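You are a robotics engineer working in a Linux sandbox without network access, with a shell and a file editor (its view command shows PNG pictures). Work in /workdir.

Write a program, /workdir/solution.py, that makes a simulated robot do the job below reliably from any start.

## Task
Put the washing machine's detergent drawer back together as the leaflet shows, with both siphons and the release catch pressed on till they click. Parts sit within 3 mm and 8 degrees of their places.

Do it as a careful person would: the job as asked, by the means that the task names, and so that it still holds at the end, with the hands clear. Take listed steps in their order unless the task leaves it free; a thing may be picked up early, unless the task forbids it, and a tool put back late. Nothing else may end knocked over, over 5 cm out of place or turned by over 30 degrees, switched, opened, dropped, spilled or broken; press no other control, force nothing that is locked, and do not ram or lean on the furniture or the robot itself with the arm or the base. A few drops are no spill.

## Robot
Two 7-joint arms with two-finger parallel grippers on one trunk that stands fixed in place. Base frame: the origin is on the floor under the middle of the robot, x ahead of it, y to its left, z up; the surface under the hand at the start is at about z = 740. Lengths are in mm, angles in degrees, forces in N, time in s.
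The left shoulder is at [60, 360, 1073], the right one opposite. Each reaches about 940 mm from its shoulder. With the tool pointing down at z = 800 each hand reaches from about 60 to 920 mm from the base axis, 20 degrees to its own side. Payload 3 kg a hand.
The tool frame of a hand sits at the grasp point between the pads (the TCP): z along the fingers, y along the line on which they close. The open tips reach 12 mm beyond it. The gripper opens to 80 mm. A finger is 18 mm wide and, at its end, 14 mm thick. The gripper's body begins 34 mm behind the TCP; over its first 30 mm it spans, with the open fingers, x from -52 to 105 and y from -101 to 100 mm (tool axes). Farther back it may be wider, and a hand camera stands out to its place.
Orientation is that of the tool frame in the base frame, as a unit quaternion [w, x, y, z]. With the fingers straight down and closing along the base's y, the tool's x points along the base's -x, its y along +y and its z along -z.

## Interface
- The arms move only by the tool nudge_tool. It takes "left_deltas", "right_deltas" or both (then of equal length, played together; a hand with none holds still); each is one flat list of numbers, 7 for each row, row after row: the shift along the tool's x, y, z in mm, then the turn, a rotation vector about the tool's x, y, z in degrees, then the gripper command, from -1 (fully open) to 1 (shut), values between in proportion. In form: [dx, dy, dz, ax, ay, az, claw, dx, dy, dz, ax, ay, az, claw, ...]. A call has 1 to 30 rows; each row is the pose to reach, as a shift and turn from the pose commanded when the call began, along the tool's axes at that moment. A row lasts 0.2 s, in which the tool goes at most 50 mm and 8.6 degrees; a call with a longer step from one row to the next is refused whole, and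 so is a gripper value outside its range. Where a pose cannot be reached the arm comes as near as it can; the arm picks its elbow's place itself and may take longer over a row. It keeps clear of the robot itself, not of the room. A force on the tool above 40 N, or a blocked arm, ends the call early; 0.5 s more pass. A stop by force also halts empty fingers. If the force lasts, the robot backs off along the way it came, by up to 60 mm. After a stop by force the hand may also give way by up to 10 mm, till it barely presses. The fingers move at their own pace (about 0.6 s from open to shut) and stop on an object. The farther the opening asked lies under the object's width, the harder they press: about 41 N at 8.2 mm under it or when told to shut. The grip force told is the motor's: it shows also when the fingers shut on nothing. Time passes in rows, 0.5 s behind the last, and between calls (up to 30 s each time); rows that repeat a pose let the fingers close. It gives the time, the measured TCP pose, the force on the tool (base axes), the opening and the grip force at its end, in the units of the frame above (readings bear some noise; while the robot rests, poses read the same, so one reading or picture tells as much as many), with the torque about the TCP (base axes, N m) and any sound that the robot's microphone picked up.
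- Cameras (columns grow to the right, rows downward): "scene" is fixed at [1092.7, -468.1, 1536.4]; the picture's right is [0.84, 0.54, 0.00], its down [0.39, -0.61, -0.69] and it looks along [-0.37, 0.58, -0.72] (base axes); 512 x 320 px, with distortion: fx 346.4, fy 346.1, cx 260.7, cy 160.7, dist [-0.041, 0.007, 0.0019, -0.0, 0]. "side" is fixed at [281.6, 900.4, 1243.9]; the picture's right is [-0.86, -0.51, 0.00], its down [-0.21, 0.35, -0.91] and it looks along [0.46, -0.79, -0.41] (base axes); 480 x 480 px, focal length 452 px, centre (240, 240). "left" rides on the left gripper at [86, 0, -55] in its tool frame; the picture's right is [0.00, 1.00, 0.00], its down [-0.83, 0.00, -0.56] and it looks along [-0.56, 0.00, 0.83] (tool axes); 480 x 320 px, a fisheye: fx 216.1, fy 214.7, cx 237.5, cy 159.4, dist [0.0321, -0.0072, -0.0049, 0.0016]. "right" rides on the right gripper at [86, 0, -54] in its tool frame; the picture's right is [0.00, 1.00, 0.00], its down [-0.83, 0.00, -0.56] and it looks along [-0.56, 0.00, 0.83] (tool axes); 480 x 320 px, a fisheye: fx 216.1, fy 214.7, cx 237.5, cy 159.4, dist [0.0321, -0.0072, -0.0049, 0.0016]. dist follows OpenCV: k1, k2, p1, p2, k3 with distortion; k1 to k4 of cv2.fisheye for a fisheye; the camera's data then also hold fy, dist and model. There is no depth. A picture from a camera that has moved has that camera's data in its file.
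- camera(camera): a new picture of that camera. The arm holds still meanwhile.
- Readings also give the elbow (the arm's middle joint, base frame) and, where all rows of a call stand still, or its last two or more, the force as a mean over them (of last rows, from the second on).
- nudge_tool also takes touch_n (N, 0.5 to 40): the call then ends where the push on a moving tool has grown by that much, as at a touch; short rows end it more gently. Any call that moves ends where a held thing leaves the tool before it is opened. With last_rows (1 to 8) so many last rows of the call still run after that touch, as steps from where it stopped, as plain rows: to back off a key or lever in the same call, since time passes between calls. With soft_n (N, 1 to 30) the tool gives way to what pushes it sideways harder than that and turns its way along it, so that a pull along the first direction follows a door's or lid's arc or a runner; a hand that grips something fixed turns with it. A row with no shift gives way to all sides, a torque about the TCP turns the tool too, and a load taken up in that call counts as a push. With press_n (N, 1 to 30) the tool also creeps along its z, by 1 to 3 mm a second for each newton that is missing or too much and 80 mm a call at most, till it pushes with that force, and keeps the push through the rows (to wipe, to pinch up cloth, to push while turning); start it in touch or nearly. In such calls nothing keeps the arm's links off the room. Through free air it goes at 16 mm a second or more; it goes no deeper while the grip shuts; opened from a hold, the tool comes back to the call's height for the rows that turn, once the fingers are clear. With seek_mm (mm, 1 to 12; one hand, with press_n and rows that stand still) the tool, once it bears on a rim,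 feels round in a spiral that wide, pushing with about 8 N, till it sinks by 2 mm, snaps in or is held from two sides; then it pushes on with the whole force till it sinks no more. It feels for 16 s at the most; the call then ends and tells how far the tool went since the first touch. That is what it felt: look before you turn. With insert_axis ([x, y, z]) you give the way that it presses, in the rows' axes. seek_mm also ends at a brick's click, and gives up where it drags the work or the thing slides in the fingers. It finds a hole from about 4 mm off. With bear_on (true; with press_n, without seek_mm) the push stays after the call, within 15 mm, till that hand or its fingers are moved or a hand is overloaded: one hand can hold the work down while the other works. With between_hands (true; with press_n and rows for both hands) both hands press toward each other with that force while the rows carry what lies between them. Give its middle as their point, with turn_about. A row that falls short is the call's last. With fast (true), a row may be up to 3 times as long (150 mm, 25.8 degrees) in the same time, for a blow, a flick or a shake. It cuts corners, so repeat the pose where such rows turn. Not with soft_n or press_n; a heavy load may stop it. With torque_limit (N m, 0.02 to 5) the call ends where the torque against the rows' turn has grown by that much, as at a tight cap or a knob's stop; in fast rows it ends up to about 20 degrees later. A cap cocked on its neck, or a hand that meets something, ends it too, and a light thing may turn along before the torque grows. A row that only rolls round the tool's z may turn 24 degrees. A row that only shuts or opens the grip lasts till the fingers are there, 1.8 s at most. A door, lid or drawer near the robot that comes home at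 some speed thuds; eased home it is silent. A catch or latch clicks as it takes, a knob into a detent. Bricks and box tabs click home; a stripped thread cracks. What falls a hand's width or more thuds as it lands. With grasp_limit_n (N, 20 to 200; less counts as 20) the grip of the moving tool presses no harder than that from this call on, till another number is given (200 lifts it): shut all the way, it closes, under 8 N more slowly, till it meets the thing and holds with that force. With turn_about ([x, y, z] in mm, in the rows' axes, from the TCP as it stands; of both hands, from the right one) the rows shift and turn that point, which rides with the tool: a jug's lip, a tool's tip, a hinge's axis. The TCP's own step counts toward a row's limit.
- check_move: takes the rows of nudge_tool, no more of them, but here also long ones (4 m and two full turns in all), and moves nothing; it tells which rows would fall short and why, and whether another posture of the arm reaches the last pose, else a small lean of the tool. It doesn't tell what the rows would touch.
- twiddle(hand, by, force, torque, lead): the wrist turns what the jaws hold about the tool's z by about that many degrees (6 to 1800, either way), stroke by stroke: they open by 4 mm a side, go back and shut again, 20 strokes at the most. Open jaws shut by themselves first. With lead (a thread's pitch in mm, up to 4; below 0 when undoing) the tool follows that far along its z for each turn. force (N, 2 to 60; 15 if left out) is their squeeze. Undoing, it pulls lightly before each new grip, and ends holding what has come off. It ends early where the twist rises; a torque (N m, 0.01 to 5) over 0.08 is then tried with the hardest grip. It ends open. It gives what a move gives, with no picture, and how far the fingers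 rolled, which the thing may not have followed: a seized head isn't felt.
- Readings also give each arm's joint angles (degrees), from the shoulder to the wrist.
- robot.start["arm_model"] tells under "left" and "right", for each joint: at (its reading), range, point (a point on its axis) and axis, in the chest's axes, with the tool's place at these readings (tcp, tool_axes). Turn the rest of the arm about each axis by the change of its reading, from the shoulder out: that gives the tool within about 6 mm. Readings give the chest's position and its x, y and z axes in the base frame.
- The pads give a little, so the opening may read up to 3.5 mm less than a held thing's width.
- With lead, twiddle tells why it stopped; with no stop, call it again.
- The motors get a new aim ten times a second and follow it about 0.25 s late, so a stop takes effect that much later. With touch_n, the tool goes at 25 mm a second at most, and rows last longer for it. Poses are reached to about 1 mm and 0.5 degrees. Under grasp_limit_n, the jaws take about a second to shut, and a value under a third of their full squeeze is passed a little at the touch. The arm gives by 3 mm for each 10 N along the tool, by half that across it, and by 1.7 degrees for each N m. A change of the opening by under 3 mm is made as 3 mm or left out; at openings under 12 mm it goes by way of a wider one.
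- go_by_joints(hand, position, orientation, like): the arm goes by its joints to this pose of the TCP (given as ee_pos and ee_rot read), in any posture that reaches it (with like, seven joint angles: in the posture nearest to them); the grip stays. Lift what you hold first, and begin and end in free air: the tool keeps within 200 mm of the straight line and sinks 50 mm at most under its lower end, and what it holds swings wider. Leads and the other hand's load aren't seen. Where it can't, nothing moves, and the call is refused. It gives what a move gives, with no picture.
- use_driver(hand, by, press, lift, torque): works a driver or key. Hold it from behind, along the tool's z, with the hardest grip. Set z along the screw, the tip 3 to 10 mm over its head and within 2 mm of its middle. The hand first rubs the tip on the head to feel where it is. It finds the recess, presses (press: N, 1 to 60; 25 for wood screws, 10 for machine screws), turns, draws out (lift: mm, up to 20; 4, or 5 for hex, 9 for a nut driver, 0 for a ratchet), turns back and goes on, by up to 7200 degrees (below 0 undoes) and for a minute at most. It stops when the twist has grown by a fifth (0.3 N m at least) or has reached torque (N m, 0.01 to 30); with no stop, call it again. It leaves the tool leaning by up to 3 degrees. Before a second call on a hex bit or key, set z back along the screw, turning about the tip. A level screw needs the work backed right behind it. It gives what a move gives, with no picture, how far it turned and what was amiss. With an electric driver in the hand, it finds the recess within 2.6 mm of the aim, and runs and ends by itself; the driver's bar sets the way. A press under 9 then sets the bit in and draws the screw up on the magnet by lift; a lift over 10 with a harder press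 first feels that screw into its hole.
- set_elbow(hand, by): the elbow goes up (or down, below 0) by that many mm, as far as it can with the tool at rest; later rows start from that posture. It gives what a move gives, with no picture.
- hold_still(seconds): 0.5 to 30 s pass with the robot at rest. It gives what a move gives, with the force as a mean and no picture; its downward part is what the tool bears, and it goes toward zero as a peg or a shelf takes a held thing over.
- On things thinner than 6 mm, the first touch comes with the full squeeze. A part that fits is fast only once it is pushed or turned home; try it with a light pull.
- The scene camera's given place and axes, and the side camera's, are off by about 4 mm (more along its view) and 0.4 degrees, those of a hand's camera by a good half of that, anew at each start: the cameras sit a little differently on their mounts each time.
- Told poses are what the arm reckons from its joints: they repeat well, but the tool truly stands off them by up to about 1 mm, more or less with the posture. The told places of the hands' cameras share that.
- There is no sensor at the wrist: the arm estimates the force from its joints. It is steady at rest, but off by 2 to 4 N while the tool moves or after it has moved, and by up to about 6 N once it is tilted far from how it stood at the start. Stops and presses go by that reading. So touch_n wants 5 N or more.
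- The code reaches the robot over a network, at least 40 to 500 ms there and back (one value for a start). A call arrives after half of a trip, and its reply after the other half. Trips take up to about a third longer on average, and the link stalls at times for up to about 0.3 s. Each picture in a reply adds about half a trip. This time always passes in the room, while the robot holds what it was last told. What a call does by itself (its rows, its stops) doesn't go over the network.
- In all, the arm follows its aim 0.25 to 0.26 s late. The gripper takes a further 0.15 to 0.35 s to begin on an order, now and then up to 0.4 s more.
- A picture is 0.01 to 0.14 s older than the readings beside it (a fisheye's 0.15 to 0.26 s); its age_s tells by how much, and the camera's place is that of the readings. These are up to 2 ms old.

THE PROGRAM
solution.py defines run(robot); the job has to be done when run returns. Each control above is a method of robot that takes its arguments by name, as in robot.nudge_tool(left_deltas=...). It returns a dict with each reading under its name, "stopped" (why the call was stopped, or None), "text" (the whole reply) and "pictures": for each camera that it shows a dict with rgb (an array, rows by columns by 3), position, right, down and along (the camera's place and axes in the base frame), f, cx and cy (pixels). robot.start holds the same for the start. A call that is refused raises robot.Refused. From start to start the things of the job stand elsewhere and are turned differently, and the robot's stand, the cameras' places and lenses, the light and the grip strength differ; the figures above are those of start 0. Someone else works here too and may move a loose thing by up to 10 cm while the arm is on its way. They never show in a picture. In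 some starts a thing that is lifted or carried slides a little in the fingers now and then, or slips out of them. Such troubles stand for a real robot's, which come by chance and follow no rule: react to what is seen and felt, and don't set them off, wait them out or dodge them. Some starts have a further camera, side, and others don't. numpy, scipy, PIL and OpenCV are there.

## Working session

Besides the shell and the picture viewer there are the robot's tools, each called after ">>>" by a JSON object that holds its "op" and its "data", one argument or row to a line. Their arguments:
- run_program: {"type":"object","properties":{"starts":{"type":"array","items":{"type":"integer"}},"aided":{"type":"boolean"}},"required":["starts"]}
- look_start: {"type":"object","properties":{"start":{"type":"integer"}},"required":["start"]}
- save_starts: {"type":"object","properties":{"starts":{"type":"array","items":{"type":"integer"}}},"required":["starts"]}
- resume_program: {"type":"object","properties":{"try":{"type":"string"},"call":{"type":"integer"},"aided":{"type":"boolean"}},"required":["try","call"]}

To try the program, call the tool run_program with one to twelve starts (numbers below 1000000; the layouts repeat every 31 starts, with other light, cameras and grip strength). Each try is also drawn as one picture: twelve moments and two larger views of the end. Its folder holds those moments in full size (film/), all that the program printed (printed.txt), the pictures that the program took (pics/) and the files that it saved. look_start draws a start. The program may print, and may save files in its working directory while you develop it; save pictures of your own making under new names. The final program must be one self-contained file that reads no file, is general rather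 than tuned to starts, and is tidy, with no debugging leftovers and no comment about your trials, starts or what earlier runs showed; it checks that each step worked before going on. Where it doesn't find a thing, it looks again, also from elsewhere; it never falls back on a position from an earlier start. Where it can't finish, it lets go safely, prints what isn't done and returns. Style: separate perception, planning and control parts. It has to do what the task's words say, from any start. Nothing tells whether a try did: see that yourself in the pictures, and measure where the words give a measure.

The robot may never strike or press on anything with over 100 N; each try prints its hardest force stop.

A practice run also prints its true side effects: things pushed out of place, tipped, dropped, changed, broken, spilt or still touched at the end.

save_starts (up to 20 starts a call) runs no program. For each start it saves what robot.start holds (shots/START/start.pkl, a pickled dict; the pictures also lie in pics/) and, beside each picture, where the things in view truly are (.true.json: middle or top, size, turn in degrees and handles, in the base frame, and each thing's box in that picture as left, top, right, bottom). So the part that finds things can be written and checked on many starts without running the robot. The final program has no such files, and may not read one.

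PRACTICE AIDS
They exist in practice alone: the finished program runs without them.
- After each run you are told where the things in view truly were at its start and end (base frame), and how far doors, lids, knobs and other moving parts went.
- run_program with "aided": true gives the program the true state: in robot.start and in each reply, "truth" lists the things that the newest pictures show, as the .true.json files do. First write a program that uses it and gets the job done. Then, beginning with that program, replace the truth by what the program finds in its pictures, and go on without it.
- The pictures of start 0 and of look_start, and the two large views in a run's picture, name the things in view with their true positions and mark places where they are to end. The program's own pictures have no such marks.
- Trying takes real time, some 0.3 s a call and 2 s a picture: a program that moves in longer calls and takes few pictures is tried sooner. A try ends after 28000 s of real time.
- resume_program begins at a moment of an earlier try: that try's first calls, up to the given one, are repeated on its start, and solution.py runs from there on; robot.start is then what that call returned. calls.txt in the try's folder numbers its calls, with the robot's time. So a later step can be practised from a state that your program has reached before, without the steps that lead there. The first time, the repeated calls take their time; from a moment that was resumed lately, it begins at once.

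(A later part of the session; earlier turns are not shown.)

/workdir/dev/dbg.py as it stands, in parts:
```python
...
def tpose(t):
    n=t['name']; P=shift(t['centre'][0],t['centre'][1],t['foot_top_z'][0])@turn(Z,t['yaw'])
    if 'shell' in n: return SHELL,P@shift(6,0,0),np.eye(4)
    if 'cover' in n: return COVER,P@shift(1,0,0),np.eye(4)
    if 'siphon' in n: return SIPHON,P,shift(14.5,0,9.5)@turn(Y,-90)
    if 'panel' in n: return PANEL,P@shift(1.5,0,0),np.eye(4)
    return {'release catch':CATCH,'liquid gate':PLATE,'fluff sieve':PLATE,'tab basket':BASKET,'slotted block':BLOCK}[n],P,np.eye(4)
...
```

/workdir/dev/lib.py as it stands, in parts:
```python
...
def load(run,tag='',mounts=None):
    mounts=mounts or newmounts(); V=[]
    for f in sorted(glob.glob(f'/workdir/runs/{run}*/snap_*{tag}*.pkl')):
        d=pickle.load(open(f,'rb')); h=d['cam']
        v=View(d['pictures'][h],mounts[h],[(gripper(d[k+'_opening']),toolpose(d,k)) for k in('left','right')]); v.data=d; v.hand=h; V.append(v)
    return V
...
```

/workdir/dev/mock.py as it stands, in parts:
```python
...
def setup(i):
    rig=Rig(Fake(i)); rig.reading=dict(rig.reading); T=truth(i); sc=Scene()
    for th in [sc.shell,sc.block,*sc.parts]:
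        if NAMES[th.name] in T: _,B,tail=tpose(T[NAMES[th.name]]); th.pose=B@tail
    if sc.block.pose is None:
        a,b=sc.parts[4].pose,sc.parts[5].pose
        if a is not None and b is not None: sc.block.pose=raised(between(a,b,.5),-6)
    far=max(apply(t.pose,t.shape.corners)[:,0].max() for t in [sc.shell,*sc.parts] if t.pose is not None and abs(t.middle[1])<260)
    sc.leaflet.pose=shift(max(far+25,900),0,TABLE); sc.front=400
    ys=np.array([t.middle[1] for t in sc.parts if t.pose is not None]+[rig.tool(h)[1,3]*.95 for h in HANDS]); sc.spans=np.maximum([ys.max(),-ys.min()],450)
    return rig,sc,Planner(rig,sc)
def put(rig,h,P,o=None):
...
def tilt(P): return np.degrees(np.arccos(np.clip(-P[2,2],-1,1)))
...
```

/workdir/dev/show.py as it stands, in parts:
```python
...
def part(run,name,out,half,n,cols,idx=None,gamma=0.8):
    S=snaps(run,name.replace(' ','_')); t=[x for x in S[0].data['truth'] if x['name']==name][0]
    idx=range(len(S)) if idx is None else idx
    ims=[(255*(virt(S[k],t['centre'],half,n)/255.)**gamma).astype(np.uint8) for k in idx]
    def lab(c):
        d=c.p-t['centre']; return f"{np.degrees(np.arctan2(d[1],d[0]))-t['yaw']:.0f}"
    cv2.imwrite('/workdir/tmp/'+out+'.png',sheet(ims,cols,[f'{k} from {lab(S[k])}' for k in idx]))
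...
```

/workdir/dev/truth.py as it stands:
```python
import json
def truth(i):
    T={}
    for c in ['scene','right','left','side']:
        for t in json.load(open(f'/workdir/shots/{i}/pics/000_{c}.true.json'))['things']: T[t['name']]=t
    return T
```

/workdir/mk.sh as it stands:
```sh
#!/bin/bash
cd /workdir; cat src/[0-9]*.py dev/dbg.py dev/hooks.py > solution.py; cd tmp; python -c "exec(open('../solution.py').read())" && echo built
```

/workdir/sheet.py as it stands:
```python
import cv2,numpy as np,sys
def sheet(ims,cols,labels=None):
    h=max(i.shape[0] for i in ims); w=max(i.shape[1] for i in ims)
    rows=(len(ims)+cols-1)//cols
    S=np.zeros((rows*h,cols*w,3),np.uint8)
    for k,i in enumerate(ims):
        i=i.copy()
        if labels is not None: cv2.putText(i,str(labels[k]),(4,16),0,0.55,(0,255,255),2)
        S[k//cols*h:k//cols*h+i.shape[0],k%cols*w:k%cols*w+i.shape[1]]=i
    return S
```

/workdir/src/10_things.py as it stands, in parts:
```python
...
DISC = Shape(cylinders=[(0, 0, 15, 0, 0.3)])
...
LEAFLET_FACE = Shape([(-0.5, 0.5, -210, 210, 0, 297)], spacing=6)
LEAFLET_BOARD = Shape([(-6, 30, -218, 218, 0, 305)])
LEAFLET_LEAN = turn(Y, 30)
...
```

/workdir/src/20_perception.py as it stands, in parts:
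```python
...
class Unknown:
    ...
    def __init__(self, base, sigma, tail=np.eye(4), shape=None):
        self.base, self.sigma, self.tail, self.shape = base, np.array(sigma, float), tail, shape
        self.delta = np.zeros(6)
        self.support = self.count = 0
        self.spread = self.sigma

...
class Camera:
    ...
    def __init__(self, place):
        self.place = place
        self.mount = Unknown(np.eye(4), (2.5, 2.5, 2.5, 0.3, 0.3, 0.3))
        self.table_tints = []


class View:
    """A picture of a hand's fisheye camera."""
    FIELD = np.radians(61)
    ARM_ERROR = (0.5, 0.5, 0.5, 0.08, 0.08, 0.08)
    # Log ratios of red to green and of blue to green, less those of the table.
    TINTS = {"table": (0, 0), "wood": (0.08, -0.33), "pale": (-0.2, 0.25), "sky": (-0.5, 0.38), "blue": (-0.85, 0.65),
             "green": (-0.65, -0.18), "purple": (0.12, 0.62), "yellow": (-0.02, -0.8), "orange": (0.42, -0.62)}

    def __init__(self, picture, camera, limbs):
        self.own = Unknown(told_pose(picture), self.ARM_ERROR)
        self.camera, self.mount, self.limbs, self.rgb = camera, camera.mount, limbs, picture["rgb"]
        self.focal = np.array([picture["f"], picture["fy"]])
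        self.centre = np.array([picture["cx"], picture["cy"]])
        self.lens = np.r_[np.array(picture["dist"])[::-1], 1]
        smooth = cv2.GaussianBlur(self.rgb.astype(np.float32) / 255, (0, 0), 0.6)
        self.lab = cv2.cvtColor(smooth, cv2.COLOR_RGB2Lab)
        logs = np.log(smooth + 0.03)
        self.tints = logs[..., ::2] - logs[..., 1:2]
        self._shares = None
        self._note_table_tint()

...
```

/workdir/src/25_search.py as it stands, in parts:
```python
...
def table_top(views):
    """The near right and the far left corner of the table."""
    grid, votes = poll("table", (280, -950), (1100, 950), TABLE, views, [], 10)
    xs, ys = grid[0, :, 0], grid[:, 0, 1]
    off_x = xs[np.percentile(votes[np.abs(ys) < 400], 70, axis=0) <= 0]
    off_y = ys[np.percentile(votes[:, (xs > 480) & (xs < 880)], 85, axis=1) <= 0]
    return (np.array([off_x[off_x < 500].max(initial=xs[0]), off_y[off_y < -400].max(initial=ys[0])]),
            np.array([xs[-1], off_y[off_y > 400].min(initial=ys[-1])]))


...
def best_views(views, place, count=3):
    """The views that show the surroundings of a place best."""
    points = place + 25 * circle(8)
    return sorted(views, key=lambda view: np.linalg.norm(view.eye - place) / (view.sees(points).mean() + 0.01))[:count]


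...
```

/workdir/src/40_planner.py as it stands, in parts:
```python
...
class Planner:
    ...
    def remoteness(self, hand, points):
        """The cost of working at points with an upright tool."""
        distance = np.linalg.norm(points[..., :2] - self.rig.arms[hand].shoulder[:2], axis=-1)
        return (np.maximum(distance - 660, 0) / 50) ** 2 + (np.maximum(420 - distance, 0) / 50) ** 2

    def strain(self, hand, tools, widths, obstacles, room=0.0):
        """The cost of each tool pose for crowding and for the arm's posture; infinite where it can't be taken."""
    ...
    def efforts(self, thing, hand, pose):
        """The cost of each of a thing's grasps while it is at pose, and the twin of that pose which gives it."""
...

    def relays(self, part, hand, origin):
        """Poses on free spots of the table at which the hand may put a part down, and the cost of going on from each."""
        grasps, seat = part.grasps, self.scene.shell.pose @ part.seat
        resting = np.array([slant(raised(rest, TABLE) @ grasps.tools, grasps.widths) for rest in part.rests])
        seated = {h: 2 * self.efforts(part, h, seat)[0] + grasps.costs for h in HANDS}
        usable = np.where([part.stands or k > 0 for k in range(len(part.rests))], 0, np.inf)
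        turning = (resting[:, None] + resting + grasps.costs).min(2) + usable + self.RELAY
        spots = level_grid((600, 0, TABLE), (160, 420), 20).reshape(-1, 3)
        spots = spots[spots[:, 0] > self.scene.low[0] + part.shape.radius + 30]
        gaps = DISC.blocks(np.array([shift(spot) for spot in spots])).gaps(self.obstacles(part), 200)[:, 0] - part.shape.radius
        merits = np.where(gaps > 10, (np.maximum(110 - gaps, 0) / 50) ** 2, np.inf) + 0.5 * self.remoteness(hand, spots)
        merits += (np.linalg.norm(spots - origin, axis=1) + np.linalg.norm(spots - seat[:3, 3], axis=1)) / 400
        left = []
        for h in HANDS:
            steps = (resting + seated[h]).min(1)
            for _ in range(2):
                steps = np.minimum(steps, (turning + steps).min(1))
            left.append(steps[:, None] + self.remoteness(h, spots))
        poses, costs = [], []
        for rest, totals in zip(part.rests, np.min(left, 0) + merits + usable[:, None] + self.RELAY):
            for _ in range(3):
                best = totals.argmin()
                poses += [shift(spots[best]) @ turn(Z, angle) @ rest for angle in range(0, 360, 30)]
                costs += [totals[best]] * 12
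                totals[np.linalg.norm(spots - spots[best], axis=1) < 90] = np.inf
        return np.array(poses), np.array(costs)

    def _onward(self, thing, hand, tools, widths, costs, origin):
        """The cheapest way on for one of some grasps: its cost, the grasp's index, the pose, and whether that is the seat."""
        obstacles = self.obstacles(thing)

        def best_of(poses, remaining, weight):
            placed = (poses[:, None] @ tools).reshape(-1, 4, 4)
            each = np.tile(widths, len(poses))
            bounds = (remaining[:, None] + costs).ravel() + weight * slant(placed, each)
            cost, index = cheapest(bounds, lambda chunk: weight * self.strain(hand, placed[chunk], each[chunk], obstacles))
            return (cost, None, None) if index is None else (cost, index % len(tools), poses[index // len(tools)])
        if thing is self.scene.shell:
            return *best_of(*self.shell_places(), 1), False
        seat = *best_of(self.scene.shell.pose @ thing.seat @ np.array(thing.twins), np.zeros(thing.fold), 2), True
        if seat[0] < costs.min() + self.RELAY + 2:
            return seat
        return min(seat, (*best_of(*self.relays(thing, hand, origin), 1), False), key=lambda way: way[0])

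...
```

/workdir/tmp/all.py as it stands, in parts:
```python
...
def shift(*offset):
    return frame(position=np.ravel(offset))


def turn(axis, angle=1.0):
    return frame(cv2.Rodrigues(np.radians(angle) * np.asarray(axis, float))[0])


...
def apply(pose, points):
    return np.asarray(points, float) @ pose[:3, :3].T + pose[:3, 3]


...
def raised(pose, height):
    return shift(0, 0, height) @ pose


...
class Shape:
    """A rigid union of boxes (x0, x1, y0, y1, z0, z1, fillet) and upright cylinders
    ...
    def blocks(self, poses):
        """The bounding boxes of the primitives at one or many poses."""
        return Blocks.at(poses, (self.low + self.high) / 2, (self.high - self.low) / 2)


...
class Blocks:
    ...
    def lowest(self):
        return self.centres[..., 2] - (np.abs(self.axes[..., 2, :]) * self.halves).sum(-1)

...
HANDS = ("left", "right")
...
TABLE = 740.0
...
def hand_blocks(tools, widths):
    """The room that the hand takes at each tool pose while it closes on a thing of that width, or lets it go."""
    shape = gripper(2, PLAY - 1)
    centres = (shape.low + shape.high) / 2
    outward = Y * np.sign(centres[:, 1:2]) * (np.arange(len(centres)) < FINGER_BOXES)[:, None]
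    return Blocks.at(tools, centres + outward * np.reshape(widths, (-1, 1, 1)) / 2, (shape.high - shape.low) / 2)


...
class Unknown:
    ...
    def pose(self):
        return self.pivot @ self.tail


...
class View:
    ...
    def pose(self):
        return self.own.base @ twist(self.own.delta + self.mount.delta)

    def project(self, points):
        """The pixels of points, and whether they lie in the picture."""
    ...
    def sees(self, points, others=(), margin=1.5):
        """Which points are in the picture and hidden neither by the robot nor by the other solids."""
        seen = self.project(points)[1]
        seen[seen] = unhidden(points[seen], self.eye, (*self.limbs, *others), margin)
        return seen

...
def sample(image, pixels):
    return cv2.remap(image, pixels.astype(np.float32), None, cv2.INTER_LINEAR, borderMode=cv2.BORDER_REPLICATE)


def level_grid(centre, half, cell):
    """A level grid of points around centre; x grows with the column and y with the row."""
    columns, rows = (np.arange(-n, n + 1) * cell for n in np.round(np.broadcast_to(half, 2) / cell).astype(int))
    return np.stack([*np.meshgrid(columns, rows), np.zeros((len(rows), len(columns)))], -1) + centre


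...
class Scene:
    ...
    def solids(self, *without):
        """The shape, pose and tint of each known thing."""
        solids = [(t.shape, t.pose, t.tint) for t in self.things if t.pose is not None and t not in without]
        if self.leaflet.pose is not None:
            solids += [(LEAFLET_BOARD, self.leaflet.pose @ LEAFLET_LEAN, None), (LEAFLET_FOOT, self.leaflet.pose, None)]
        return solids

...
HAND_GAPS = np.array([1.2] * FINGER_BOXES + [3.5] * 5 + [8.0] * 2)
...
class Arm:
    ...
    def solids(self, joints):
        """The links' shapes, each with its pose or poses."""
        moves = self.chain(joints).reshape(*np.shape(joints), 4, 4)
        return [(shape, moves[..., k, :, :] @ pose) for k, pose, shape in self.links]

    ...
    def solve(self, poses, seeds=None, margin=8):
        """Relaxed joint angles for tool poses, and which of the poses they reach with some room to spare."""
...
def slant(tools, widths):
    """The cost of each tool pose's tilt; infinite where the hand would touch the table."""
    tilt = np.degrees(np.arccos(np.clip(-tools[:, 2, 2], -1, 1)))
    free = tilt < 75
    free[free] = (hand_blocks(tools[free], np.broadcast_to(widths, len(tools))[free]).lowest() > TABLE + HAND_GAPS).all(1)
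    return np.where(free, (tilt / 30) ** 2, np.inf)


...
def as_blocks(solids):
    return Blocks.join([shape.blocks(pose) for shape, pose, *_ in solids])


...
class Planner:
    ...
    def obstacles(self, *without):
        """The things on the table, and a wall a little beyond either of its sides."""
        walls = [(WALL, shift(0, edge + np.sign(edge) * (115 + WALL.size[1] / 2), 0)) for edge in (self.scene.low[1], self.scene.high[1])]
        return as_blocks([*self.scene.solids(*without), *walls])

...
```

View /workdir/tmp/a.png

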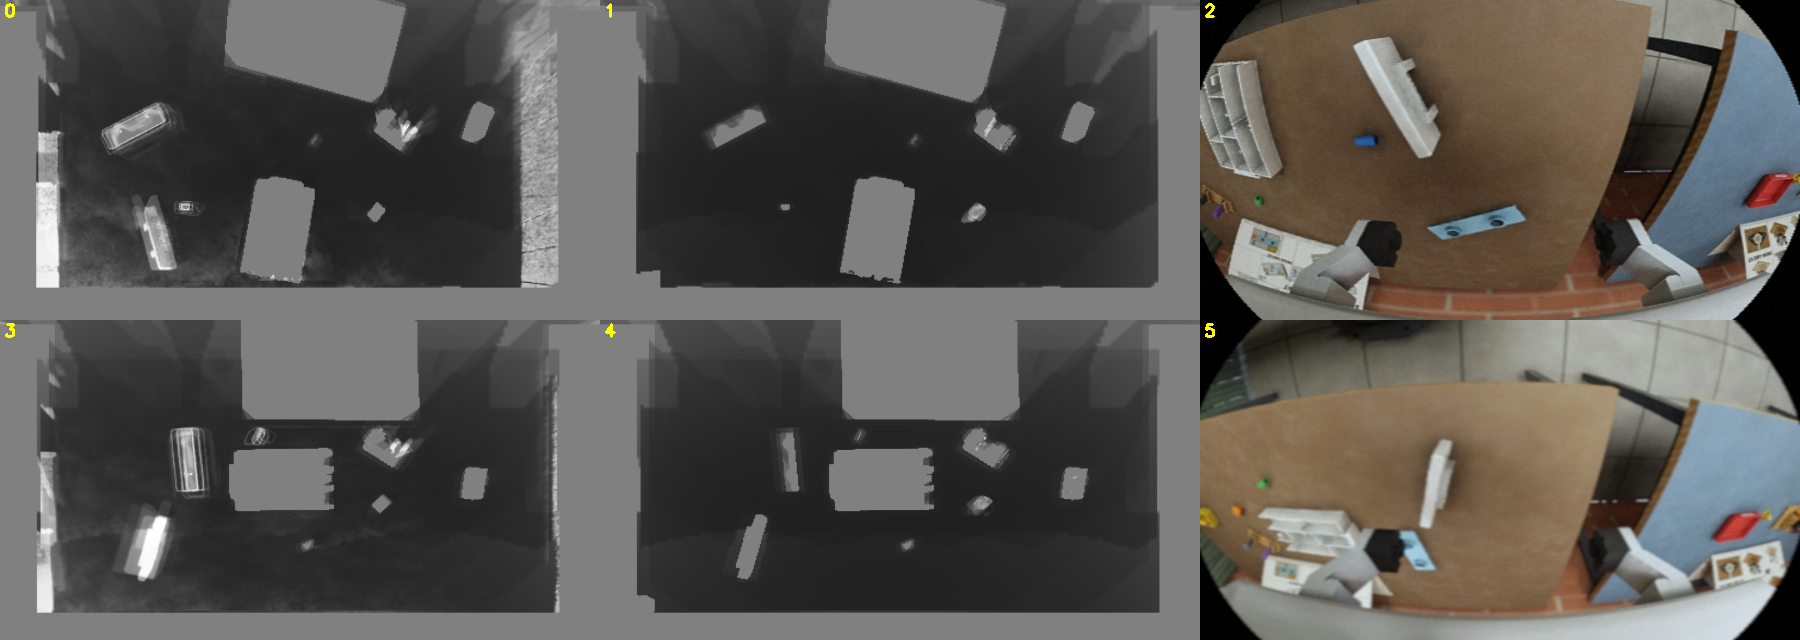

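```bash
cd /workdir && ls src
```

```text
00_geometry.py
10_things.py
20_perception.py
25_search.py
27_scene.py
30_kinematics.py
40_planner.py
50_rig.py
60_job.py
```

```bash
cd /workdir && python - <<'E'
p='src/25_search.py'; s=open(p).read()
s=s.replace("np.percentile(votes[np.abs(ys) < 400], 70, axis=0) <= 0]","np.percentile(votes[np.abs(ys) < 400], 70, axis=0) < 0.1]")
s=s.replace("np.percentile(votes[:, (xs > 480) & (xs < 880)], 85, axis=1) <= 0]","np.percentile(votes[:, (xs > 440) & (xs < 900)], 65, axis=1) < 0.1]")
open(p,'w').write(s)
E
cat > dev/t12.py <<'E'
exec(open('/workdir/dev/lib.py').read())
NAMES={'shell':'detergent drawer shell','blue siphon':'blue siphon','green siphon':'green siphon','cover':'siphon cover','release catch':'release catch','sieve':'fluff sieve','gate':'liquid gate','basket':'tab basket','front panel':'front panel','block':'slotted block'}
R={}
for a in [f'011_start{i}' for i in range(31,42)]+['009_start19','009_start27']:
    V=load(a)[:8]; T=truth(int(a.split('start')[1])%31); print(a,table_top(V),[np.median(v.camera.table_tints,0) for v in (V[0],V[-1])])
    for n,m in NAMES.items():
        if m not in T: continue
        s,B,tail=tpose(T[m]); P=B@tail; c=apply(P,s.middle)
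        for v in best_views(V,c,3):
            if not v.sees(c[None])[0]: continue
            pts=c+np.random.default_rng(0).uniform(-1,1,(200,3))*s.size*.22@P[:3,:3].T
            t=sample(v.tints,v.project(pts[None])[0])[0]-np.median(v.camera.table_tints,0)
            R.setdefault(n,[]).append(np.median(t,0))
    g=level_grid((650,0,TABLE),(200,450),10).reshape(-1,3)
    for v in V:
        t=sample(v.tints,v.project(g[None])[0])[0][v.sees(g)]-np.median(v.camera.table_tints,0); R.setdefault('table',[]).append(np.median(t,0))
for n,r in R.items(): print(f'{n:14s}',np.percentile(r,[5,25,50,75,95],axis=0).T.round(2).tolist())
E
python dev/t12.py
```

```text
011_start31 (array([ 360., -610.]), array([1110.,  700.])) [array([ 0.24, -0.32], dtype=float32), array([ 0.2 , -0.27], dtype=float32)]
011_start32 (array([ 360., -710.]), array([1110.,  610.])) [array([ 0.33, -0.36], dtype=float32), array([ 0.26, -0.35], dtype=float32)]
011_start33 (array([ 360., -610.]), array([1110.,  710.])) [array([ 0.24, -0.28], dtype=float32), array([ 0.18, -0.26], dtype=float32)]
011_start34 (array([ 410., -660.]), array([1110.,  660.])) [array([ 0.33, -0.39], dtype=float32), array([ 0.33, -0.38], dtype=float32)]
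011_start35 (array([ 360., -510.]), array([1110.,  810.])) [array([ 0.22, -0.3 ], dtype=float32), array([ 0.19, -0.25], dtype=float32)]
011_start36 (array([ 360., -710.]), array([1110.,  600.])) [array([ 0.23, -0.27], dtype=float32), array([ 0.2 , -0.27], dtype=float32)]
011_start37 (array([ 360., -710.]), array([1110.,  610.])) [array([ 0.19, -0.29], dtype=float32), array([ 0.26, -0.32], dtype=float32)]
011_start38 (array([ 360., -710.]), array([1110.,  610.])) [array([ 0.3 , -0.41], dtype=float32), array([ 0.23, -0.39], dtype=float32)]
011_start39 (array([ 410., -660.]), array([1110.,  660.])) [array([ 0.3 , -0.37], dtype=float32), array([ 0.21, -0.33], dtype=float32)]
011_start40 (array([ 360., -610.]), array([1110.,  710.])) [array([ 0.28, -0.28], dtype=float32), array([ 0.25, -0.33], dtype=float32)]
011_start41 (array([ 360., -710.]), array([1110.,  610.])) [array([ 0.29, -0.35], dtype=float32), array([ 0.23, -0.29], dtype=float32)]
009_start19 (array([ 370., -600.]), array([1110.,  710.])) [array([ 0.21, -0.29], dtype=float32), array([ 0.21, -0.25], dtype=float32)]
009_start27 (array([ 410., -720.]), array([1110.,  610.])) [array([ 0.22, -0.3 ], dtype=float32), array([ 0.24, -0.27], dtype=float32)]
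shell          [[-0.24, -0.23, -0.22, -0.22, -0.21], [0.18, 0.23, 0.24, 0.25, 0.26]]
blue siphon    [[-0.96, -0.92, -0.85, -0.81, -0.65], [0.61, 0.66, 0.7, 0.74, 0.76]]
green siphon   [[-0.99, -0.92, -0.88, -0.81, -0.73], [-0.4, -0.37, -0.34, -0.27, -0.21]]
cover          [[-0.5, -0.48, -0.47, -0.44, -0.4], [0.37, 0.38, 0.39, 0.41, 0.44]]
release catch  [[0.24, 0.3, 0.36, 0.4, 0.49], [-1.02, -0.99, -0.93, -0.87, -0.7]]
sieve          [[-0.21, -0.18, -0.15, -0.08, 0.01], [-0.01, 0.11, 0.23, 0.27, 0.3]]
gate           [[0.15, 0.2, 0.23, 0.25, 0.3], [0.54, 0.72, 0.91, 1.02, 1.08]]
basket         [[-0.02, 0.01, 0.05, 0.09, 0.16], [-1.25, -1.16, -1.05, -0.97, -0.85]]
front panel    [[-0.26, -0.24, -0.22, -0.18, -0.13], [0.15, 0.23, 0.26, 0.28, 0.32]]
block          [[0.0, 0.07, 0.09, 0.17, 0.22], [-0.33, -0.28, -0.24, -0.07, 1.06]]
table          [[-0.03, -0.02, -0.01, -0.01, 0.0], [-0.0, 0.01, 0.01, 0.02, 0.04]]
```

```bash
cd /workdir && python - <<'E'
p='src/20_perception.py'; s=open(p).read()
a=s.index("    TINTS = {"); b=s.index("    def __init__(self, picture")
s=s[:a]+'''    TINTS = {"table": (0, 0), "wood": (0.09, -0.3), "pale": (-0.21, 0.24), "sky": (-0.48, 0.39), "blue": (-0.85, 0.68),
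             "green": (-0.72, -0.28), "purple": (0.18, 0.72), "yellow": (0.02, -0.9), "orange": (0.33, -0.8)}

'''+s[b:]
open(p,'w').write(s)
E
(python dev/t10.py v 009_start27 > tmp/m0.txt; python dev/t10.py q 011_start3{1,2,3,4,5} >> tmp/m0.txt) & sleep 2;  python dev/t10.py q 011_start3{6,7,8,9} 011_start4{0,1} 009_start19 > tmp/m1.txt; wait; cat tmp/m0.txt tmp/m1.txt | grep -v " table "
```

```text
009_start27     shell          e=  1.8 a=  0.5 bore 0.00 t 0.8 [(20686, 0.82, 0.63)]
009_start27     cover          e=  1.5 a=  0.7 bore 0.00 t 0.8 [(3730, 0.87, 0.67)]
009_start27     basket         e=  3.0 a=  0.5 bore 0.00 t 1.8 [(1475, 0.89, 0.64)]
009_start27     gate           e=  2.0 a=  1.7 bore 0.00 t 0.4 [(517, 0.9, 0.5)]
009_start27     release catch  e=  2.4 a=  0.4 bore 0.00 t 0.8 [(229, 0.53, 0.54)]
009_start27     blue siphon    e=  2.3 a=  0.5 bore 0.00 t 0.5 [(280, 0.66, 0.65)]
009_start27     green siphon   e=  3.1 a=  1.3 bore 0.00 t 0.4 [(394, 0.9, 0.65)]
009_start27     front panel    e=  1.3 a=  0.1 bore 0.00 t 0.7 [(2805, 0.58, 0.48)]
009_start27     sieve          e=  2.6 a=  0.1 bore 0.00 t 1.2 [(170, 0.62, 0.42), (74, 0.47, 0.26), (82, 0.49, 0.1)]
009_start27 17.8s
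011_start31 19.3s
011_start32 20.0s
011_start33 17.7s
011_start34 17.6s
011_start35 17.6s
011_start36 19.1s
011_start37 19.0s
011_start38 18.9s
011_start39 16.5s
011_start40 16.5s
011_start41 16.6s
009_start19 17.0s
```

```bash
cd /workdir && python - <<'E'
p='dev/mock.py'; s=open(p).read()
a=s.index("    sc.leaflet.pose=shift(max"); b=s.index("    return rig,sc,Planner")
s=s[:a]+'''    sc.leaflet.pose=shift(max(far+40,920),0,TABLE); sc.low,sc.high=np.array([400,-710.]),np.array([1100,710.])
    if os.path.exists(f'/workdir/tmp/room{i}.pkl'): sc.low,sc.high,sc.leaflet.pose=pickle.load(open(f'/workdir/tmp/room{i}.pkl','rb'))
'''+s[b:]
open(p,'w').write(s)
E
(python dev/mock.py q $(seq 0 2 30) > tmp/m0.txt & sleep 2; python dev/mock.py q $(seq 1 2 29) > tmp/m1.txt; wait; sort -n tmp/m0.txt tmp/m1.txt | sed 's/R0\/0/R/g; s/L0\/0/L/g'); ./mk.sh
```

```text
0 sheL~(520,0,68 h5) bluL30/30~ bluL30/60~ bluR greR30/60~ greR covL relR sieR gatR basR froL 23s
1 sheL~(480,-140,-94 h5) bluL~ bluR30/60~ bluL greR30/60~ greL covL relR sieR gatR10/10 basR froR 25s
2 sheL~(500,160,-175 h5) bluL30/60~ bluL greR30/60~ greR covL relR sieR gatR10/10 basR froL 18s
3 sheR~(520,20,90 h5) bluL30/60~ bluL greR30/60~ greR covL relR10/10 sieR gatR basR froL 15s
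4 sheL~(460,60,92 h5) bluL30/60~ bluL greL30/60~ greL covL relR20/20 sieR gatR basL froL 20s
5 sheR~(540,0,-45 h5) bluL10/10~ bluL~ bluL30/60~ bluL greR30/60~ greR covL relR sieR gatR basR froL 27s
6 sheL~(500,100,-179 h50) bluL30/30~ bluL~ bluR30/60~ bluL greR30/60~ greR covL relR sieR gatR10/10 basR froL10/10 29s
7 sheR~(520,60,175 h5) bluL10/10~ bluL~ bluL~ bluL~ greR25/20~ greR30/60~ greR covL relR30/30~ relR sieR gatR basR froL20/20 36s
8 sheR~(540,-140,-105 h5) bluL30/60~ bluL FAIL green siphon: no hand can take the green siphon to its place covL relR10/10 sieR gatR basR froL 12s
9 sheR~(520,20,-159 h5) bluL30/60~ bluL FAIL green siphon: no hand can take the green siphon to its place covL relR sieR gatR10/10 basR froL 11s
10 sheR~(560,-100,-116 h5) bluL30/60~ bluL greR~ greR30/60~ greR covL relR sieR gatR basR froR 20s
11 sheR~(560,20,156 h75) bluL30/60~ bluL greR30/60~ greR covL relR sieR gatR basR froL 18s
12 sheL~(520,0,-96 h5) bluL10/10~ bluL30/60~ bluR greL10/10~ greL30/60~ greR covL relL10/10 sieR gatR basR10/10 froL 27s
13 sheR~(540,40,-179 h5) bluL30/60~ bluL greL~ greL30/60~ greL covL relR sieR20/20 gatR20/20 basR froL 23s
14 sheL~(560,-20,-62 h5) bluL20/20~ bluR30/60~ bluR greR~ greR30/60~ greR covL relR sieR gatR basR froL 28s
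15 sheR10/10~(500,40,-89 h50) bluL10/10~ FAIL blue siphon: there is no clear way for the right hand greR30/60~ greR covL relL sieR gatR basR froL 21s
16 stay bluL30/60~ bluL greL30/60~ greL covL FAIL release catch: no hand can take the release catch to its place sieR gatR basR froL 16s
17 sheR~(580,-120,-5 h5) bluL~ bluL~ bluL30/60~ bluL greR~ greR~ greR~ greR~ covL relR10/10 sieR gatR basR20/20~ basR froL 34s
18 sheR~(540,0,-74 h5) bluL10/10~ bluL10/10~ bluL10/10~ bluL10/10~ greR20/20~ greL30/60~ greL covL20/20 relR sieR gatR basR froL 35s
19 sheR~(520,80,-175 h5) bluL~ bluL30/60~ bluL greR30/60~ greR covL relR sieR gatR basR froL20/20 24s
20 sheR~(520,40,96 h100) bluR30/60~ bluR greR30/60~ greR covL relR sieR gatR basL froL 16s
21 stay bluL~ bluL30/60~ bluR greR~ greR~ greR~ greR~ covL relR sieR10/10 gatR10/10 basR froL 31s
22 sheR10/10~(580,-80,1 h50) bluL30/60~ bluR greR30/60~ greR covL relR sieR gatR basL froL 18s
23 sheR~(520,20,-82 h5) bluL~ bluL30/60~ bluL greR10/10~ greR~ greR30/60~ greR covL relR30/30~ relR sieR gatR basR froL 35s
24 sheL~(520,-140,-98 h75) FAIL blue siphon: no hand can take the blue siphon to its place greL30/60~ greL covL relR sieR gatR10/10 basR20/20~ basR froL 15s
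25 sheR~(560,0,-64 h5) bluL~ bluL30/60~ bluL greR30/60~ greR covL FAIL release catch: no hand can take the release catch to its place sieR gatR basR froL 22s
26 sheL~(540,0,75 h5) bluL10/10~ bluL~ bluL~ bluL~ greR~ greR30/60~ greR covL relR sieR gatR basR froL 34s
27 sheR~(520,20,94 h5) bluL10/10~ bluL~ bluL~ bluL~ greR10/10~ greR30/60~ greL covL relR sieR gatR10/10 basR20/20~ basR froL 38s
28 sheR~(520,60,100 h5) bluL~ bluL~ bluL~ bluL~ FAIL green siphon: no hand can take the green siphon to its place covL relR sieR gatR basR20/20 froL 26s
29 sheL~(520,40,82 h5) bluL10/10~ bluL~ bluL30/60~ bluL greL~ greL30/60~ greL covL10/10 relR sieR gatR10/10 basR froL 31s
30 sheL~(580,-80,43 h5) bluR~ bluR30/60~ bluR greR~ greR30/60~ greR covL relR sieR gatR basR froL 26s
built
```

```bash
cd /workdir && cat > dev/t13.py <<'E'
exec(open('/workdir/dev/mock.py').read().split("if __name__")[0])
for i,name in ((9,'green siphon'),(8,'green siphon'),(16,'release catch'),(25,'release catch')):
    rig,sc,pl=setup(i); th=next(p for p in sc.parts if p.name==name); sc.shell.pose=shift(520,0,TABLE)@turn(Z,90)
    print(i,name,th.middle,'leaflet',sc.leaflet.pose[:2,3])
    g=th.grasps; tools=th.pose@g.tools; s=slant(tools,g.widths); ob=pl.obstacles(th)
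    gaps=(hand_blocks(tools,g.widths).gaps(ob)-HAND_GAPS)
    for h in HANDS:
        q,ok=rig.arms[h].solve(tools); L=as_blocks(rig.arms[h].solids(q)); lg=L.gaps(ob).min(1); ll=(L.lowest()-TABLE).min(1)
        f=np.isfinite(s); print(h,'table',f.sum(),'gaps',(f&(gaps.min(1)>0)).sum(),'reach',(f&ok).sum(),'both',(f&ok&(gaps.min(1)>0)).sum())
        for k in np.flatnonzero(f&ok)[:6]: print('   w',g.widths[k],'tilt',round(tilt(tools[k])),'gap',gaps[k].min().round(1),gaps[k].argmin(),'links',lg[k].round(),ll[k].round(),q[k].round())
E
python dev/t13.py
```

```text
9 green siphon [864.   11.  749.5] leaflet [918.65  97.09]
left table 144 gaps 10 reach 2 both 1
   w 19 tilt 30 gap -0.1 6 links 5.0 60.0 [ 19.  85.   6.  33.  18.  38. -46.]
   w 19 tilt 30 gap 0.9 6 links 6.0 61.0 [ 19.  84.   6.  35.  18.  37. -47.]
right table 144 gaps 10 reach 0 both 0
8 green siphon [850.   89.  749.5] leaflet [953.07 -54.8 ]
left table 144 gaps 66 reach 12 both 0
   w 19 tilt 30 gap -33.1 8 links 40.0 55.0 [ 13.  70.   8.  64.  17.  21. -42.]
   w 19 tilt 30 gap -33.7 8 links 40.0 56.0 [ 13.  70.   8.  64.  17.  20. -42.]
   w 19 tilt 20 gap -26.7 8 links 40.0 96.0 [ 16.  73.   4.  53.   9.  36. -32.]
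   w 19 tilt 20 gap -27.2 8 links 40.0 97.0 [ 16.  73.   4.  54.   9.  36. -32.]
   w 19 tilt 30 gap -28.9 8 links 38.0 56.0 [ 14.  71.   8.  62.  16.  21. -41.]
   w 19 tilt 30 gap -29.5 8 links 39.0 57.0 [ 14.  71.   8.  62.  16.  21. -42.]
right table 144 gaps 66 reach 0 both 0
16 release catch [853. -14. 751.] leaflet [920.   0.]
left table 144 gaps 15 reach 8 both 0
   w 38 tilt 40 gap -7.3 6 links 11.0 26.0 [  30.   82.  -10.   44.  -26.   21. -129.]
   w 38 tilt 40 gap -7.3 6 links 12.0 27.0 [  30.   81.  -10.   46.  -26.   20. -128.]
   w 38 tilt 40 gap -7.3 6 links 13.0 29.0 [  30.   80.  -10.   47.  -26.   20. -128.]
   w 38 tilt 40 gap -7.3 6 links 14.0 30.0 [  31.   79.  -10.   48.  -27.   19. -128.]
   w 38 tilt 50 gap -9.5 6 links 2.0 3.0 [  32.   82.  -18.   47.  -43.   12. -106.]
   w 38 tilt 50 gap -8.2 6 links 4.0 5.0 [  33.   81.  -19.   48.  -44.   11. -105.]
right table 144 gaps 15 reach 16 both 0
   w 38 tilt 30 gap -5.4 6 links 34.0 65.0 [  27.   80.   -5.   42.  -17.   32. -138.]
   w 38 tilt 30 gap -5.4 6 links 36.0 67.0 [  27.   79.   -5.   44.  -17.   32. -138.]
   w 38 tilt 30 gap -5.4 6 links 38.0 69.0 [  27.   78.   -6.   45.  -17.   31. -138.]
   w 38 tilt 30 gap -5.4 6 links 39.0 70.0 [  27.   78.   -6.   46.  -17.   31. -137.]
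   w 38 tilt 40 gap -7.3 6 links 8.0 27.0 [  30.   77.  -12.   52.  -29.   19. -122.]
   w 38 tilt 40 gap -7.3 6 links 10.0 29.0 [  30.   76.  -12.   53.  -29.   19. -122.]
25 release catch [ 902. -264.  751.] leaflet [920.   0.]
left table 144 gaps 32 reach 0 both 0
right table 144 gaps 32 reach 12 both 0
   w 26 tilt 30 gap -4.0 9 links 22.0 64.0 [  3.  72.   6.  59.  12.  21. -30.]
   w 26 tilt 30 gap -4.2 9 links 25.0 67.0 [  3.  72.   6.  60.  12.  21. -30.]
   w 26 tilt 30 gap -4.4 9 links 27.0 68.0 [  3.  71.   6.  60.  12.  21. -30.]
   w 26 tilt 30 gap -5.6 9 links 29.0 69.0 [  3.  71.   6.  61.  12.  21. -30.]
   w 26 tilt 20 gap -3.9 9 links 40.0 106.0 [  5.  77.   2.  45.   6.  39. -22.]
   w 26 tilt 20 gap -3.9 9 links 40.0 108.0 [  5.  76.   2.  46.   6.  39. -22.]
```

```bash
cd /workdir && python - <<'E'
p='src/40_planner.py'; s=open(p).read()
a=s.index("    def relays("); b=s.index("    def _onward(")
s=s[:a]+'''    def spots(self, part, hand, origin):
        """A few free places on the table at which the hand may put a part down, and their costs."""
        scene, radius = self.scene, part.shape.radius
        spots = level_grid((600, 0, TABLE), (160, 440), 20).reshape(-1, 3)
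        spots = spots[((spots[:, :2] > scene.low + radius + 40) & (spots[:, :2] < scene.high - radius - 40)).all(1)]
        gaps = DISC.blocks(np.array([shift(spot) for spot in spots])).gaps(self.obstacles(part), 200)[:, 0] - radius
        costs = np.where(gaps > 10, (np.maximum(120 - gaps, 0) / 55) ** 2, np.inf)
        costs += (np.linalg.norm(spots - origin, axis=1) + np.linalg.norm(spots - scene.shell.middle, axis=1)) / 400
        ranks, best = costs + self.remoteness(hand, spots), []
        for _ in range(4):
            best.append(ranks.argmin())
            ranks[np.linalg.norm(spots - spots[best[-1]], axis=1) < 110] = np.inf
        return spots[best], costs[best]

    def relays(self, part, hand, origin):
        """Poses on the table at which the hand may put a part down, and the cost of getting it from each to its seat."""
        grasps, obstacles = part.grasps, self.obstacles(part)
        rests = part.rests[0 if part.stands else 1:]
        resting = np.array([slant(raised(rest, TABLE) @ grasps.tools, grasps.widths) for rest in rests])
        seated = {h: 2 * self.efforts(part, h, self.scene.shell.pose @ part.seat)[0] for h in HANDS}
        left = (resting + np.min(list(seated.values()), 0) + grasps.costs).min(1) + self.RELAY
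        for _ in range(3):
            relayed = (resting + left[:, None]).min(0) + self.RELAY
            left = np.minimum(left, (resting + relayed + grasps.costs).min(1) + self.RELAY)
        spots, merits = self.spots(part, hand, origin)
        places = np.array([shift(spot) @ turn(Z, angle) for spot in spots for angle in range(0, 360, 30)])
        poses, costs = [], []
        for rest, slants in zip(rests, resting):
            onward = np.full(len(places), np.inf)
            for h in HANDS:
                totals = slants + grasps.costs + np.minimum(seated[h], relayed)
                best = np.argsort(totals)[:6]
                strains = self.strain(h, (places[:, None] @ rest @ grasps.tools[best]).reshape(-1, 4, 4),
                                      np.tile(grasps.widths[best], len(places)), obstacles)
                onward = np.minimum(onward, (strains.reshape(len(places), -1) + totals[best]).min(1))
            poses.append(places @ rest)
            costs.append(onward + np.repeat(merits, 12) + self.RELAY)
        return np.concatenate(poses), np.concatenate(costs)

'''+s[b:]
open(p,'w').write(s)
p='src/10_things.py'; s=open(p).read()
s=s.replace("Shape([(-6, 30, -218, 218, 0, 305)])","Shape([(-3, 30, -215, 215, 0, 302)])")
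open(p,'w').write(s)
E
(python dev/mock.py q 5 7 15 17 18 > tmp/m0.txt & sleep 2; python dev/mock.py q 21 26 27 28 9 > tmp/m1.txt; wait; sort -n tmp/m0.txt tmp/m1.txt | sed 's/R0\/0/R/g; s/L0\/0/L/g'); ./mk.sh
```

```text
5 sheR~(540,0,-45 h5) bluL10/10~ bluR30/60~ bluL greR30/60~ greL covL relR sieR gatR basR froL 25s
7 sheR~(520,60,175 h5) bluL10/10~ bluL30/60~ bluL greR25/20~ greR30/60~ greL covL relR30/30~ relR sieR gatR basR froL20/20 37s
9 sheR~(520,20,-159 h5) bluL30/60~ bluL FAIL green siphon: no hand can take the green siphon to its place covL relR sieR gatR10/10 basR froL 14s
15 sheR10/10~(500,40,-89 h50) bluL10/10~ bluR30/60~ bluR greR30/60~ greR covL relL sieR gatR basR froL 29s
17 sheR~(580,-120,-5 h5) bluL~ bluL30/60~ bluL greR~ greR30/60~ greR covL relR10/10 sieR gatR basR20/20~ basR froL 31s
18 sheR~(540,0,-74 h5) bluL10/10~ bluL30/60~ bluL greR20/20~ greL30/60~ greL covL20/20 relR sieR gatR basR froL 37s
21 stay bluL~ bluL30/60~ bluR greR~ greR30/60~ greR covL relR sieR10/10 gatR10/10 basR froL 30s
26 sheL~(540,0,75 h5) bluL10/10~ bluL30/60~ bluL greR~ greR30/60~ greR covL relR sieR gatR basR froL 32s
27 sheR~(520,20,94 h5) bluL10/10~ bluL30/60~ bluL greR10/10~ greR30/60~ greL covL relR sieR gatR10/10 basR20/20~ basR froL 35s
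28 sheR~(520,60,100 h5) bluL~ bluL30/60~ bluL FAIL green siphon: no hand can take the green siphon to its place covL relR sieR gatR basR20/20 froL 20s
built
```

>>> {"op": "run_program", "data": {
  "starts": [34,36,51],
  "aided": true
}}

```text
start 34: the program ran to its end; ended at 716 s after 273 calls; force stops 0; side effects: none; picture: runs/012_start34/film.png
truly, at the start (base frame, mm): detergent drawer shell middle [736.0, 7.0, 760.0], turned 45.0 degrees; liquid gate middle [777.0, -277.0, 774.0], turned -74.0 degrees; fluff sieve middle [797.0, -344.0, 774.0], turned -74.0 degrees; tab basket middle [567.0, -270.0, 767.0], turned -141.0 degrees; siphon cover middle [828.0, 292.0, 750.0], turned 21.0 degrees; front panel middle [693.0, 455.0, 773.0], turned 155.0 degrees; blue siphon middle [673.0, 260.0, 749.0], turned 6.0 degrees; green siphon middle [682.0, -379.0, 749.0], turned 4.0 degrees; release catch middle [839.0, -182.0, 751.0], turned 12.0 degrees; slotted block middle [787.0, -310.0, 750.0], turned -74.0 degrees
truly, at the end (base frame, mm): detergent drawer shell middle [524.0, 16.0, 760.0], turned 94.0 degrees; liquid gate middle [777.0, -277.0, 774.0], turned -74.0 degrees; fluff sieve middle [797.0, -344.0, 774.0], turned -74.0 degrees; tab basket middle [567.0, -270.0, 767.0], turned -141.0 degrees; siphon cover middle [828.0, 292.0, 750.0], turned 21.0 degrees; front panel middle [693.0, 455.0, 773.0], turned 155.0 degrees; blue siphon middle [673.0, 260.0, 749.0], turned 6.0 degrees; green siphon middle [682.0, -379.0, 749.0], turned 4.0 degrees; release catch middle [839.0, -182.0, 751.0], turned 12.0 degrees
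Setback: the shell is not where it was.
Setback: the shell is not where it was.
Setback: the shell is not where it was.
Setback: the shell is not where it was.
Setback: the shell is not where it was.
Setback: the blue siphon is not where it was.
Setback: the blue siphon is not where it was.
Setback: the blue siphon is not where it was.
Setback: the blue siphon is not where it was.
Setback: the blue siphon is not where it was.
Setback: the blue siphon is not where it was.
Setback: the blue siphon is not where it was.
Setback: the blue siphon is not where it was.
Setback: the blue siphon is not where it was.
Setback: the blue siphon is not where it was.
Setback: the blue siphon is not where it was.
Setback: the blue siphon is not where it was.
Setback: the blue siphon is not where it was.
Setback: the blue siphon is not where it was.
Not fitted: blue siphon, green siphon, cover, release catch, sieve, gate, basket, front panel.

start 36: the program crashed; ended at 127 s after 50 calls; force stops 0; side effects: none; picture: runs/012_start36/film.png
truly, at the start (base frame, mm): detergent drawer shell middle [613.0, 23.0, 760.0], turned -15.0 degrees; liquid gate middle [818.0, -261.0, 774.0], turned -82.0 degrees; fluff sieve middle [827.0, -331.0, 774.0], turned -82.0 degrees; tab basket middle [727.0, -178.0, 767.0], turned -59.0 degrees; siphon cover middle [710.0, 234.0, 750.0], turned 163.0 degrees; front panel middle [579.0, 390.0, 773.0], turned -20.0 degrees; blue siphon middle [828.0, 88.0, 749.0], turned 151.0 degrees; green siphon middle [871.0, -116.0, 749.0], turned -18.0 degrees; release catch middle [814.0, -181.0, 751.0], turned -48.0 degrees; slotted block middle [823.0, -296.0, 750.0], turned -82.0 degrees
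truly, at the end (base frame, mm): detergent drawer shell middle [535.0, 1.0, 760.0], turned -45.0 degrees; liquid gate middle [818.0, -261.0, 774.0], turned -82.0 degrees; fluff sieve middle [827.0, -331.0, 774.0], turned -82.0 degrees; tab basket middle [727.0, -178.0, 767.0], turned -59.0 degrees; siphon cover middle [710.0, 234.0, 750.0], turned 163.0 degrees; front panel middle [579.0, 390.0, 773.0], turned -20.0 degrees; blue siphon middle [828.0, 88.0, 749.0], turned 151.0 degrees; green siphon middle [871.0, -116.0, 749.0], turned -18.0 degrees; release catch middle [814.0, -181.0, 751.0], turned -48.0 degrees; drawer leaflet middle [1036.0, 19.0, 873.0], turned -93.0 degrees; slotted block middle [823.0, -296.0, 750.0], turned -82.0 degrees
Setback: the shell is not where it was.
Setback: there is no clear way for the left hand.
Setback: there is no clear way for the left hand.
Setback: there is no clear way for the left hand.
Setback: there is no clear way for the left hand.
Setback: there is no clear way for the left hand.
Setback: there is no clear way for the left hand.
Setback: there is no clear way for the left hand.
Setback: there is no clear way for the left hand.
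Setback: there is no clear way for the left hand.
Setback: there is no clear way for the left hand.
Setback: there is no clear way for the left hand.
Setback: there is no clear way for the left hand.
Setback: there is no clear way for the left hand.
Setback: there is no clear way for the left hand.
Traceback (most recent call last):
  File "solution.py", line 1675, in run
    try: job.run()
         ~~~~~~~^^
  File "solution.py", line 1591, in run
    self.park(hand)
    ~~~~~~~~~^^^^^^
  File "solution.py", line 1346, in park
    self.travel(hand, shift(400, 430 * (1 if hand == "left" else -1), 1040) @ DOWN)
    ~~~~~~~~~~~^^^^^^^^^^^^^^^^^^^^^^^^^^^^^^^^^^^^^^^^^^^^^^^^^^^^^^^^^^^^^^^^^^^^
  File "solution.py", line 1342, in travel
    self.move(hand, self.planner.route(hand, goal, hold), 220 if hold is None else 80 if hold.thing is self.scene.shell else 160)
                    ~~~~~~~~~~~~~~~~~~^^^^^^^^^^^^^^^^^^
  File "solution.py", line 1211, in route
    raise Setback(f"there is no clear way for the {hand} hand")
<run_path>.Setback: there is no clear way for the left hand

start 51: the program ran to its end; ended at 640 s after 214 calls; force stops 0; side effects: none; picture: runs/012_start51/film.png
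truly, at the start (base frame, mm): detergent drawer shell middle [703.0, -78.0, 760.0], turned 81.0 degrees; liquid gate middle [770.0, -275.0, 774.0], turned -88.0 degrees; fluff sieve middle [773.0, -345.0, 774.0], turned -88.0 degrees; tab basket middle [533.0, -242.0, 767.0], turned -69.0 degrees; siphon cover middle [651.0, 372.0, 750.0], turned 136.0 degrees; front panel middle [738.0, 154.0, 773.0], turned 143.0 degrees; blue siphon middle [835.0, -148.0, 749.0], turned 4.0 degrees; green siphon middle [619.0, -440.0, 749.0], turned 87.0 degrees; release catch middle [850.0, -299.0, 751.0], turned -59.0 degrees; slotted block middle [771.0, -310.0, 750.0], turned -88.0 degrees
truly, at the end (base frame, mm): detergent drawer shell middle [502.0, 16.0, 760.0], turned 109.0 degrees; liquid gate middle [770.0, -275.0, 774.0], turned -88.0 degrees; fluff sieve middle [773.0, -345.0, 774.0], turned -88.0 degrees; tab basket middle [533.0, -242.0, 767.0], turned -69.0 degrees; siphon cover middle [651.0, 372.0, 750.0], turned 136.0 degrees; front panel middle [738.0, 154.0, 773.0], turned 143.0 degrees; blue siphon middle [700.0, -145.0, 749.0], turned -154.0 degrees; green siphon middle [619.0, -440.0, 749.0], turned 87.0 degrees; release catch middle [850.0, -299.0, 751.0], turned -59.0 degrees
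Setback: the shell is not where it was.
Setback: the blue siphon is not where it was.
Setback: the blue siphon is not where it was.
Setback: the blue siphon lies otherwise than it seemed.
Setback: the blue siphon is not where it was.
Setback: the blue siphon is not where it was.
Setback: the blue siphon is not where it was.
Setback: the blue siphon is not where it was.
Setback: the blue siphon is not where it was.
Setback: the blue siphon lies otherwise than it seemed.
Setback: the blue siphon lies otherwise than it seemed.
Setback: the blue siphon is not where it was.
Setback: the blue siphon lies otherwise than it seemed.
Setback: the blue siphon is not where it was.
Not fitted: blue siphon, green siphon, cover, release catch, sieve, gate, basket, front panel.
```

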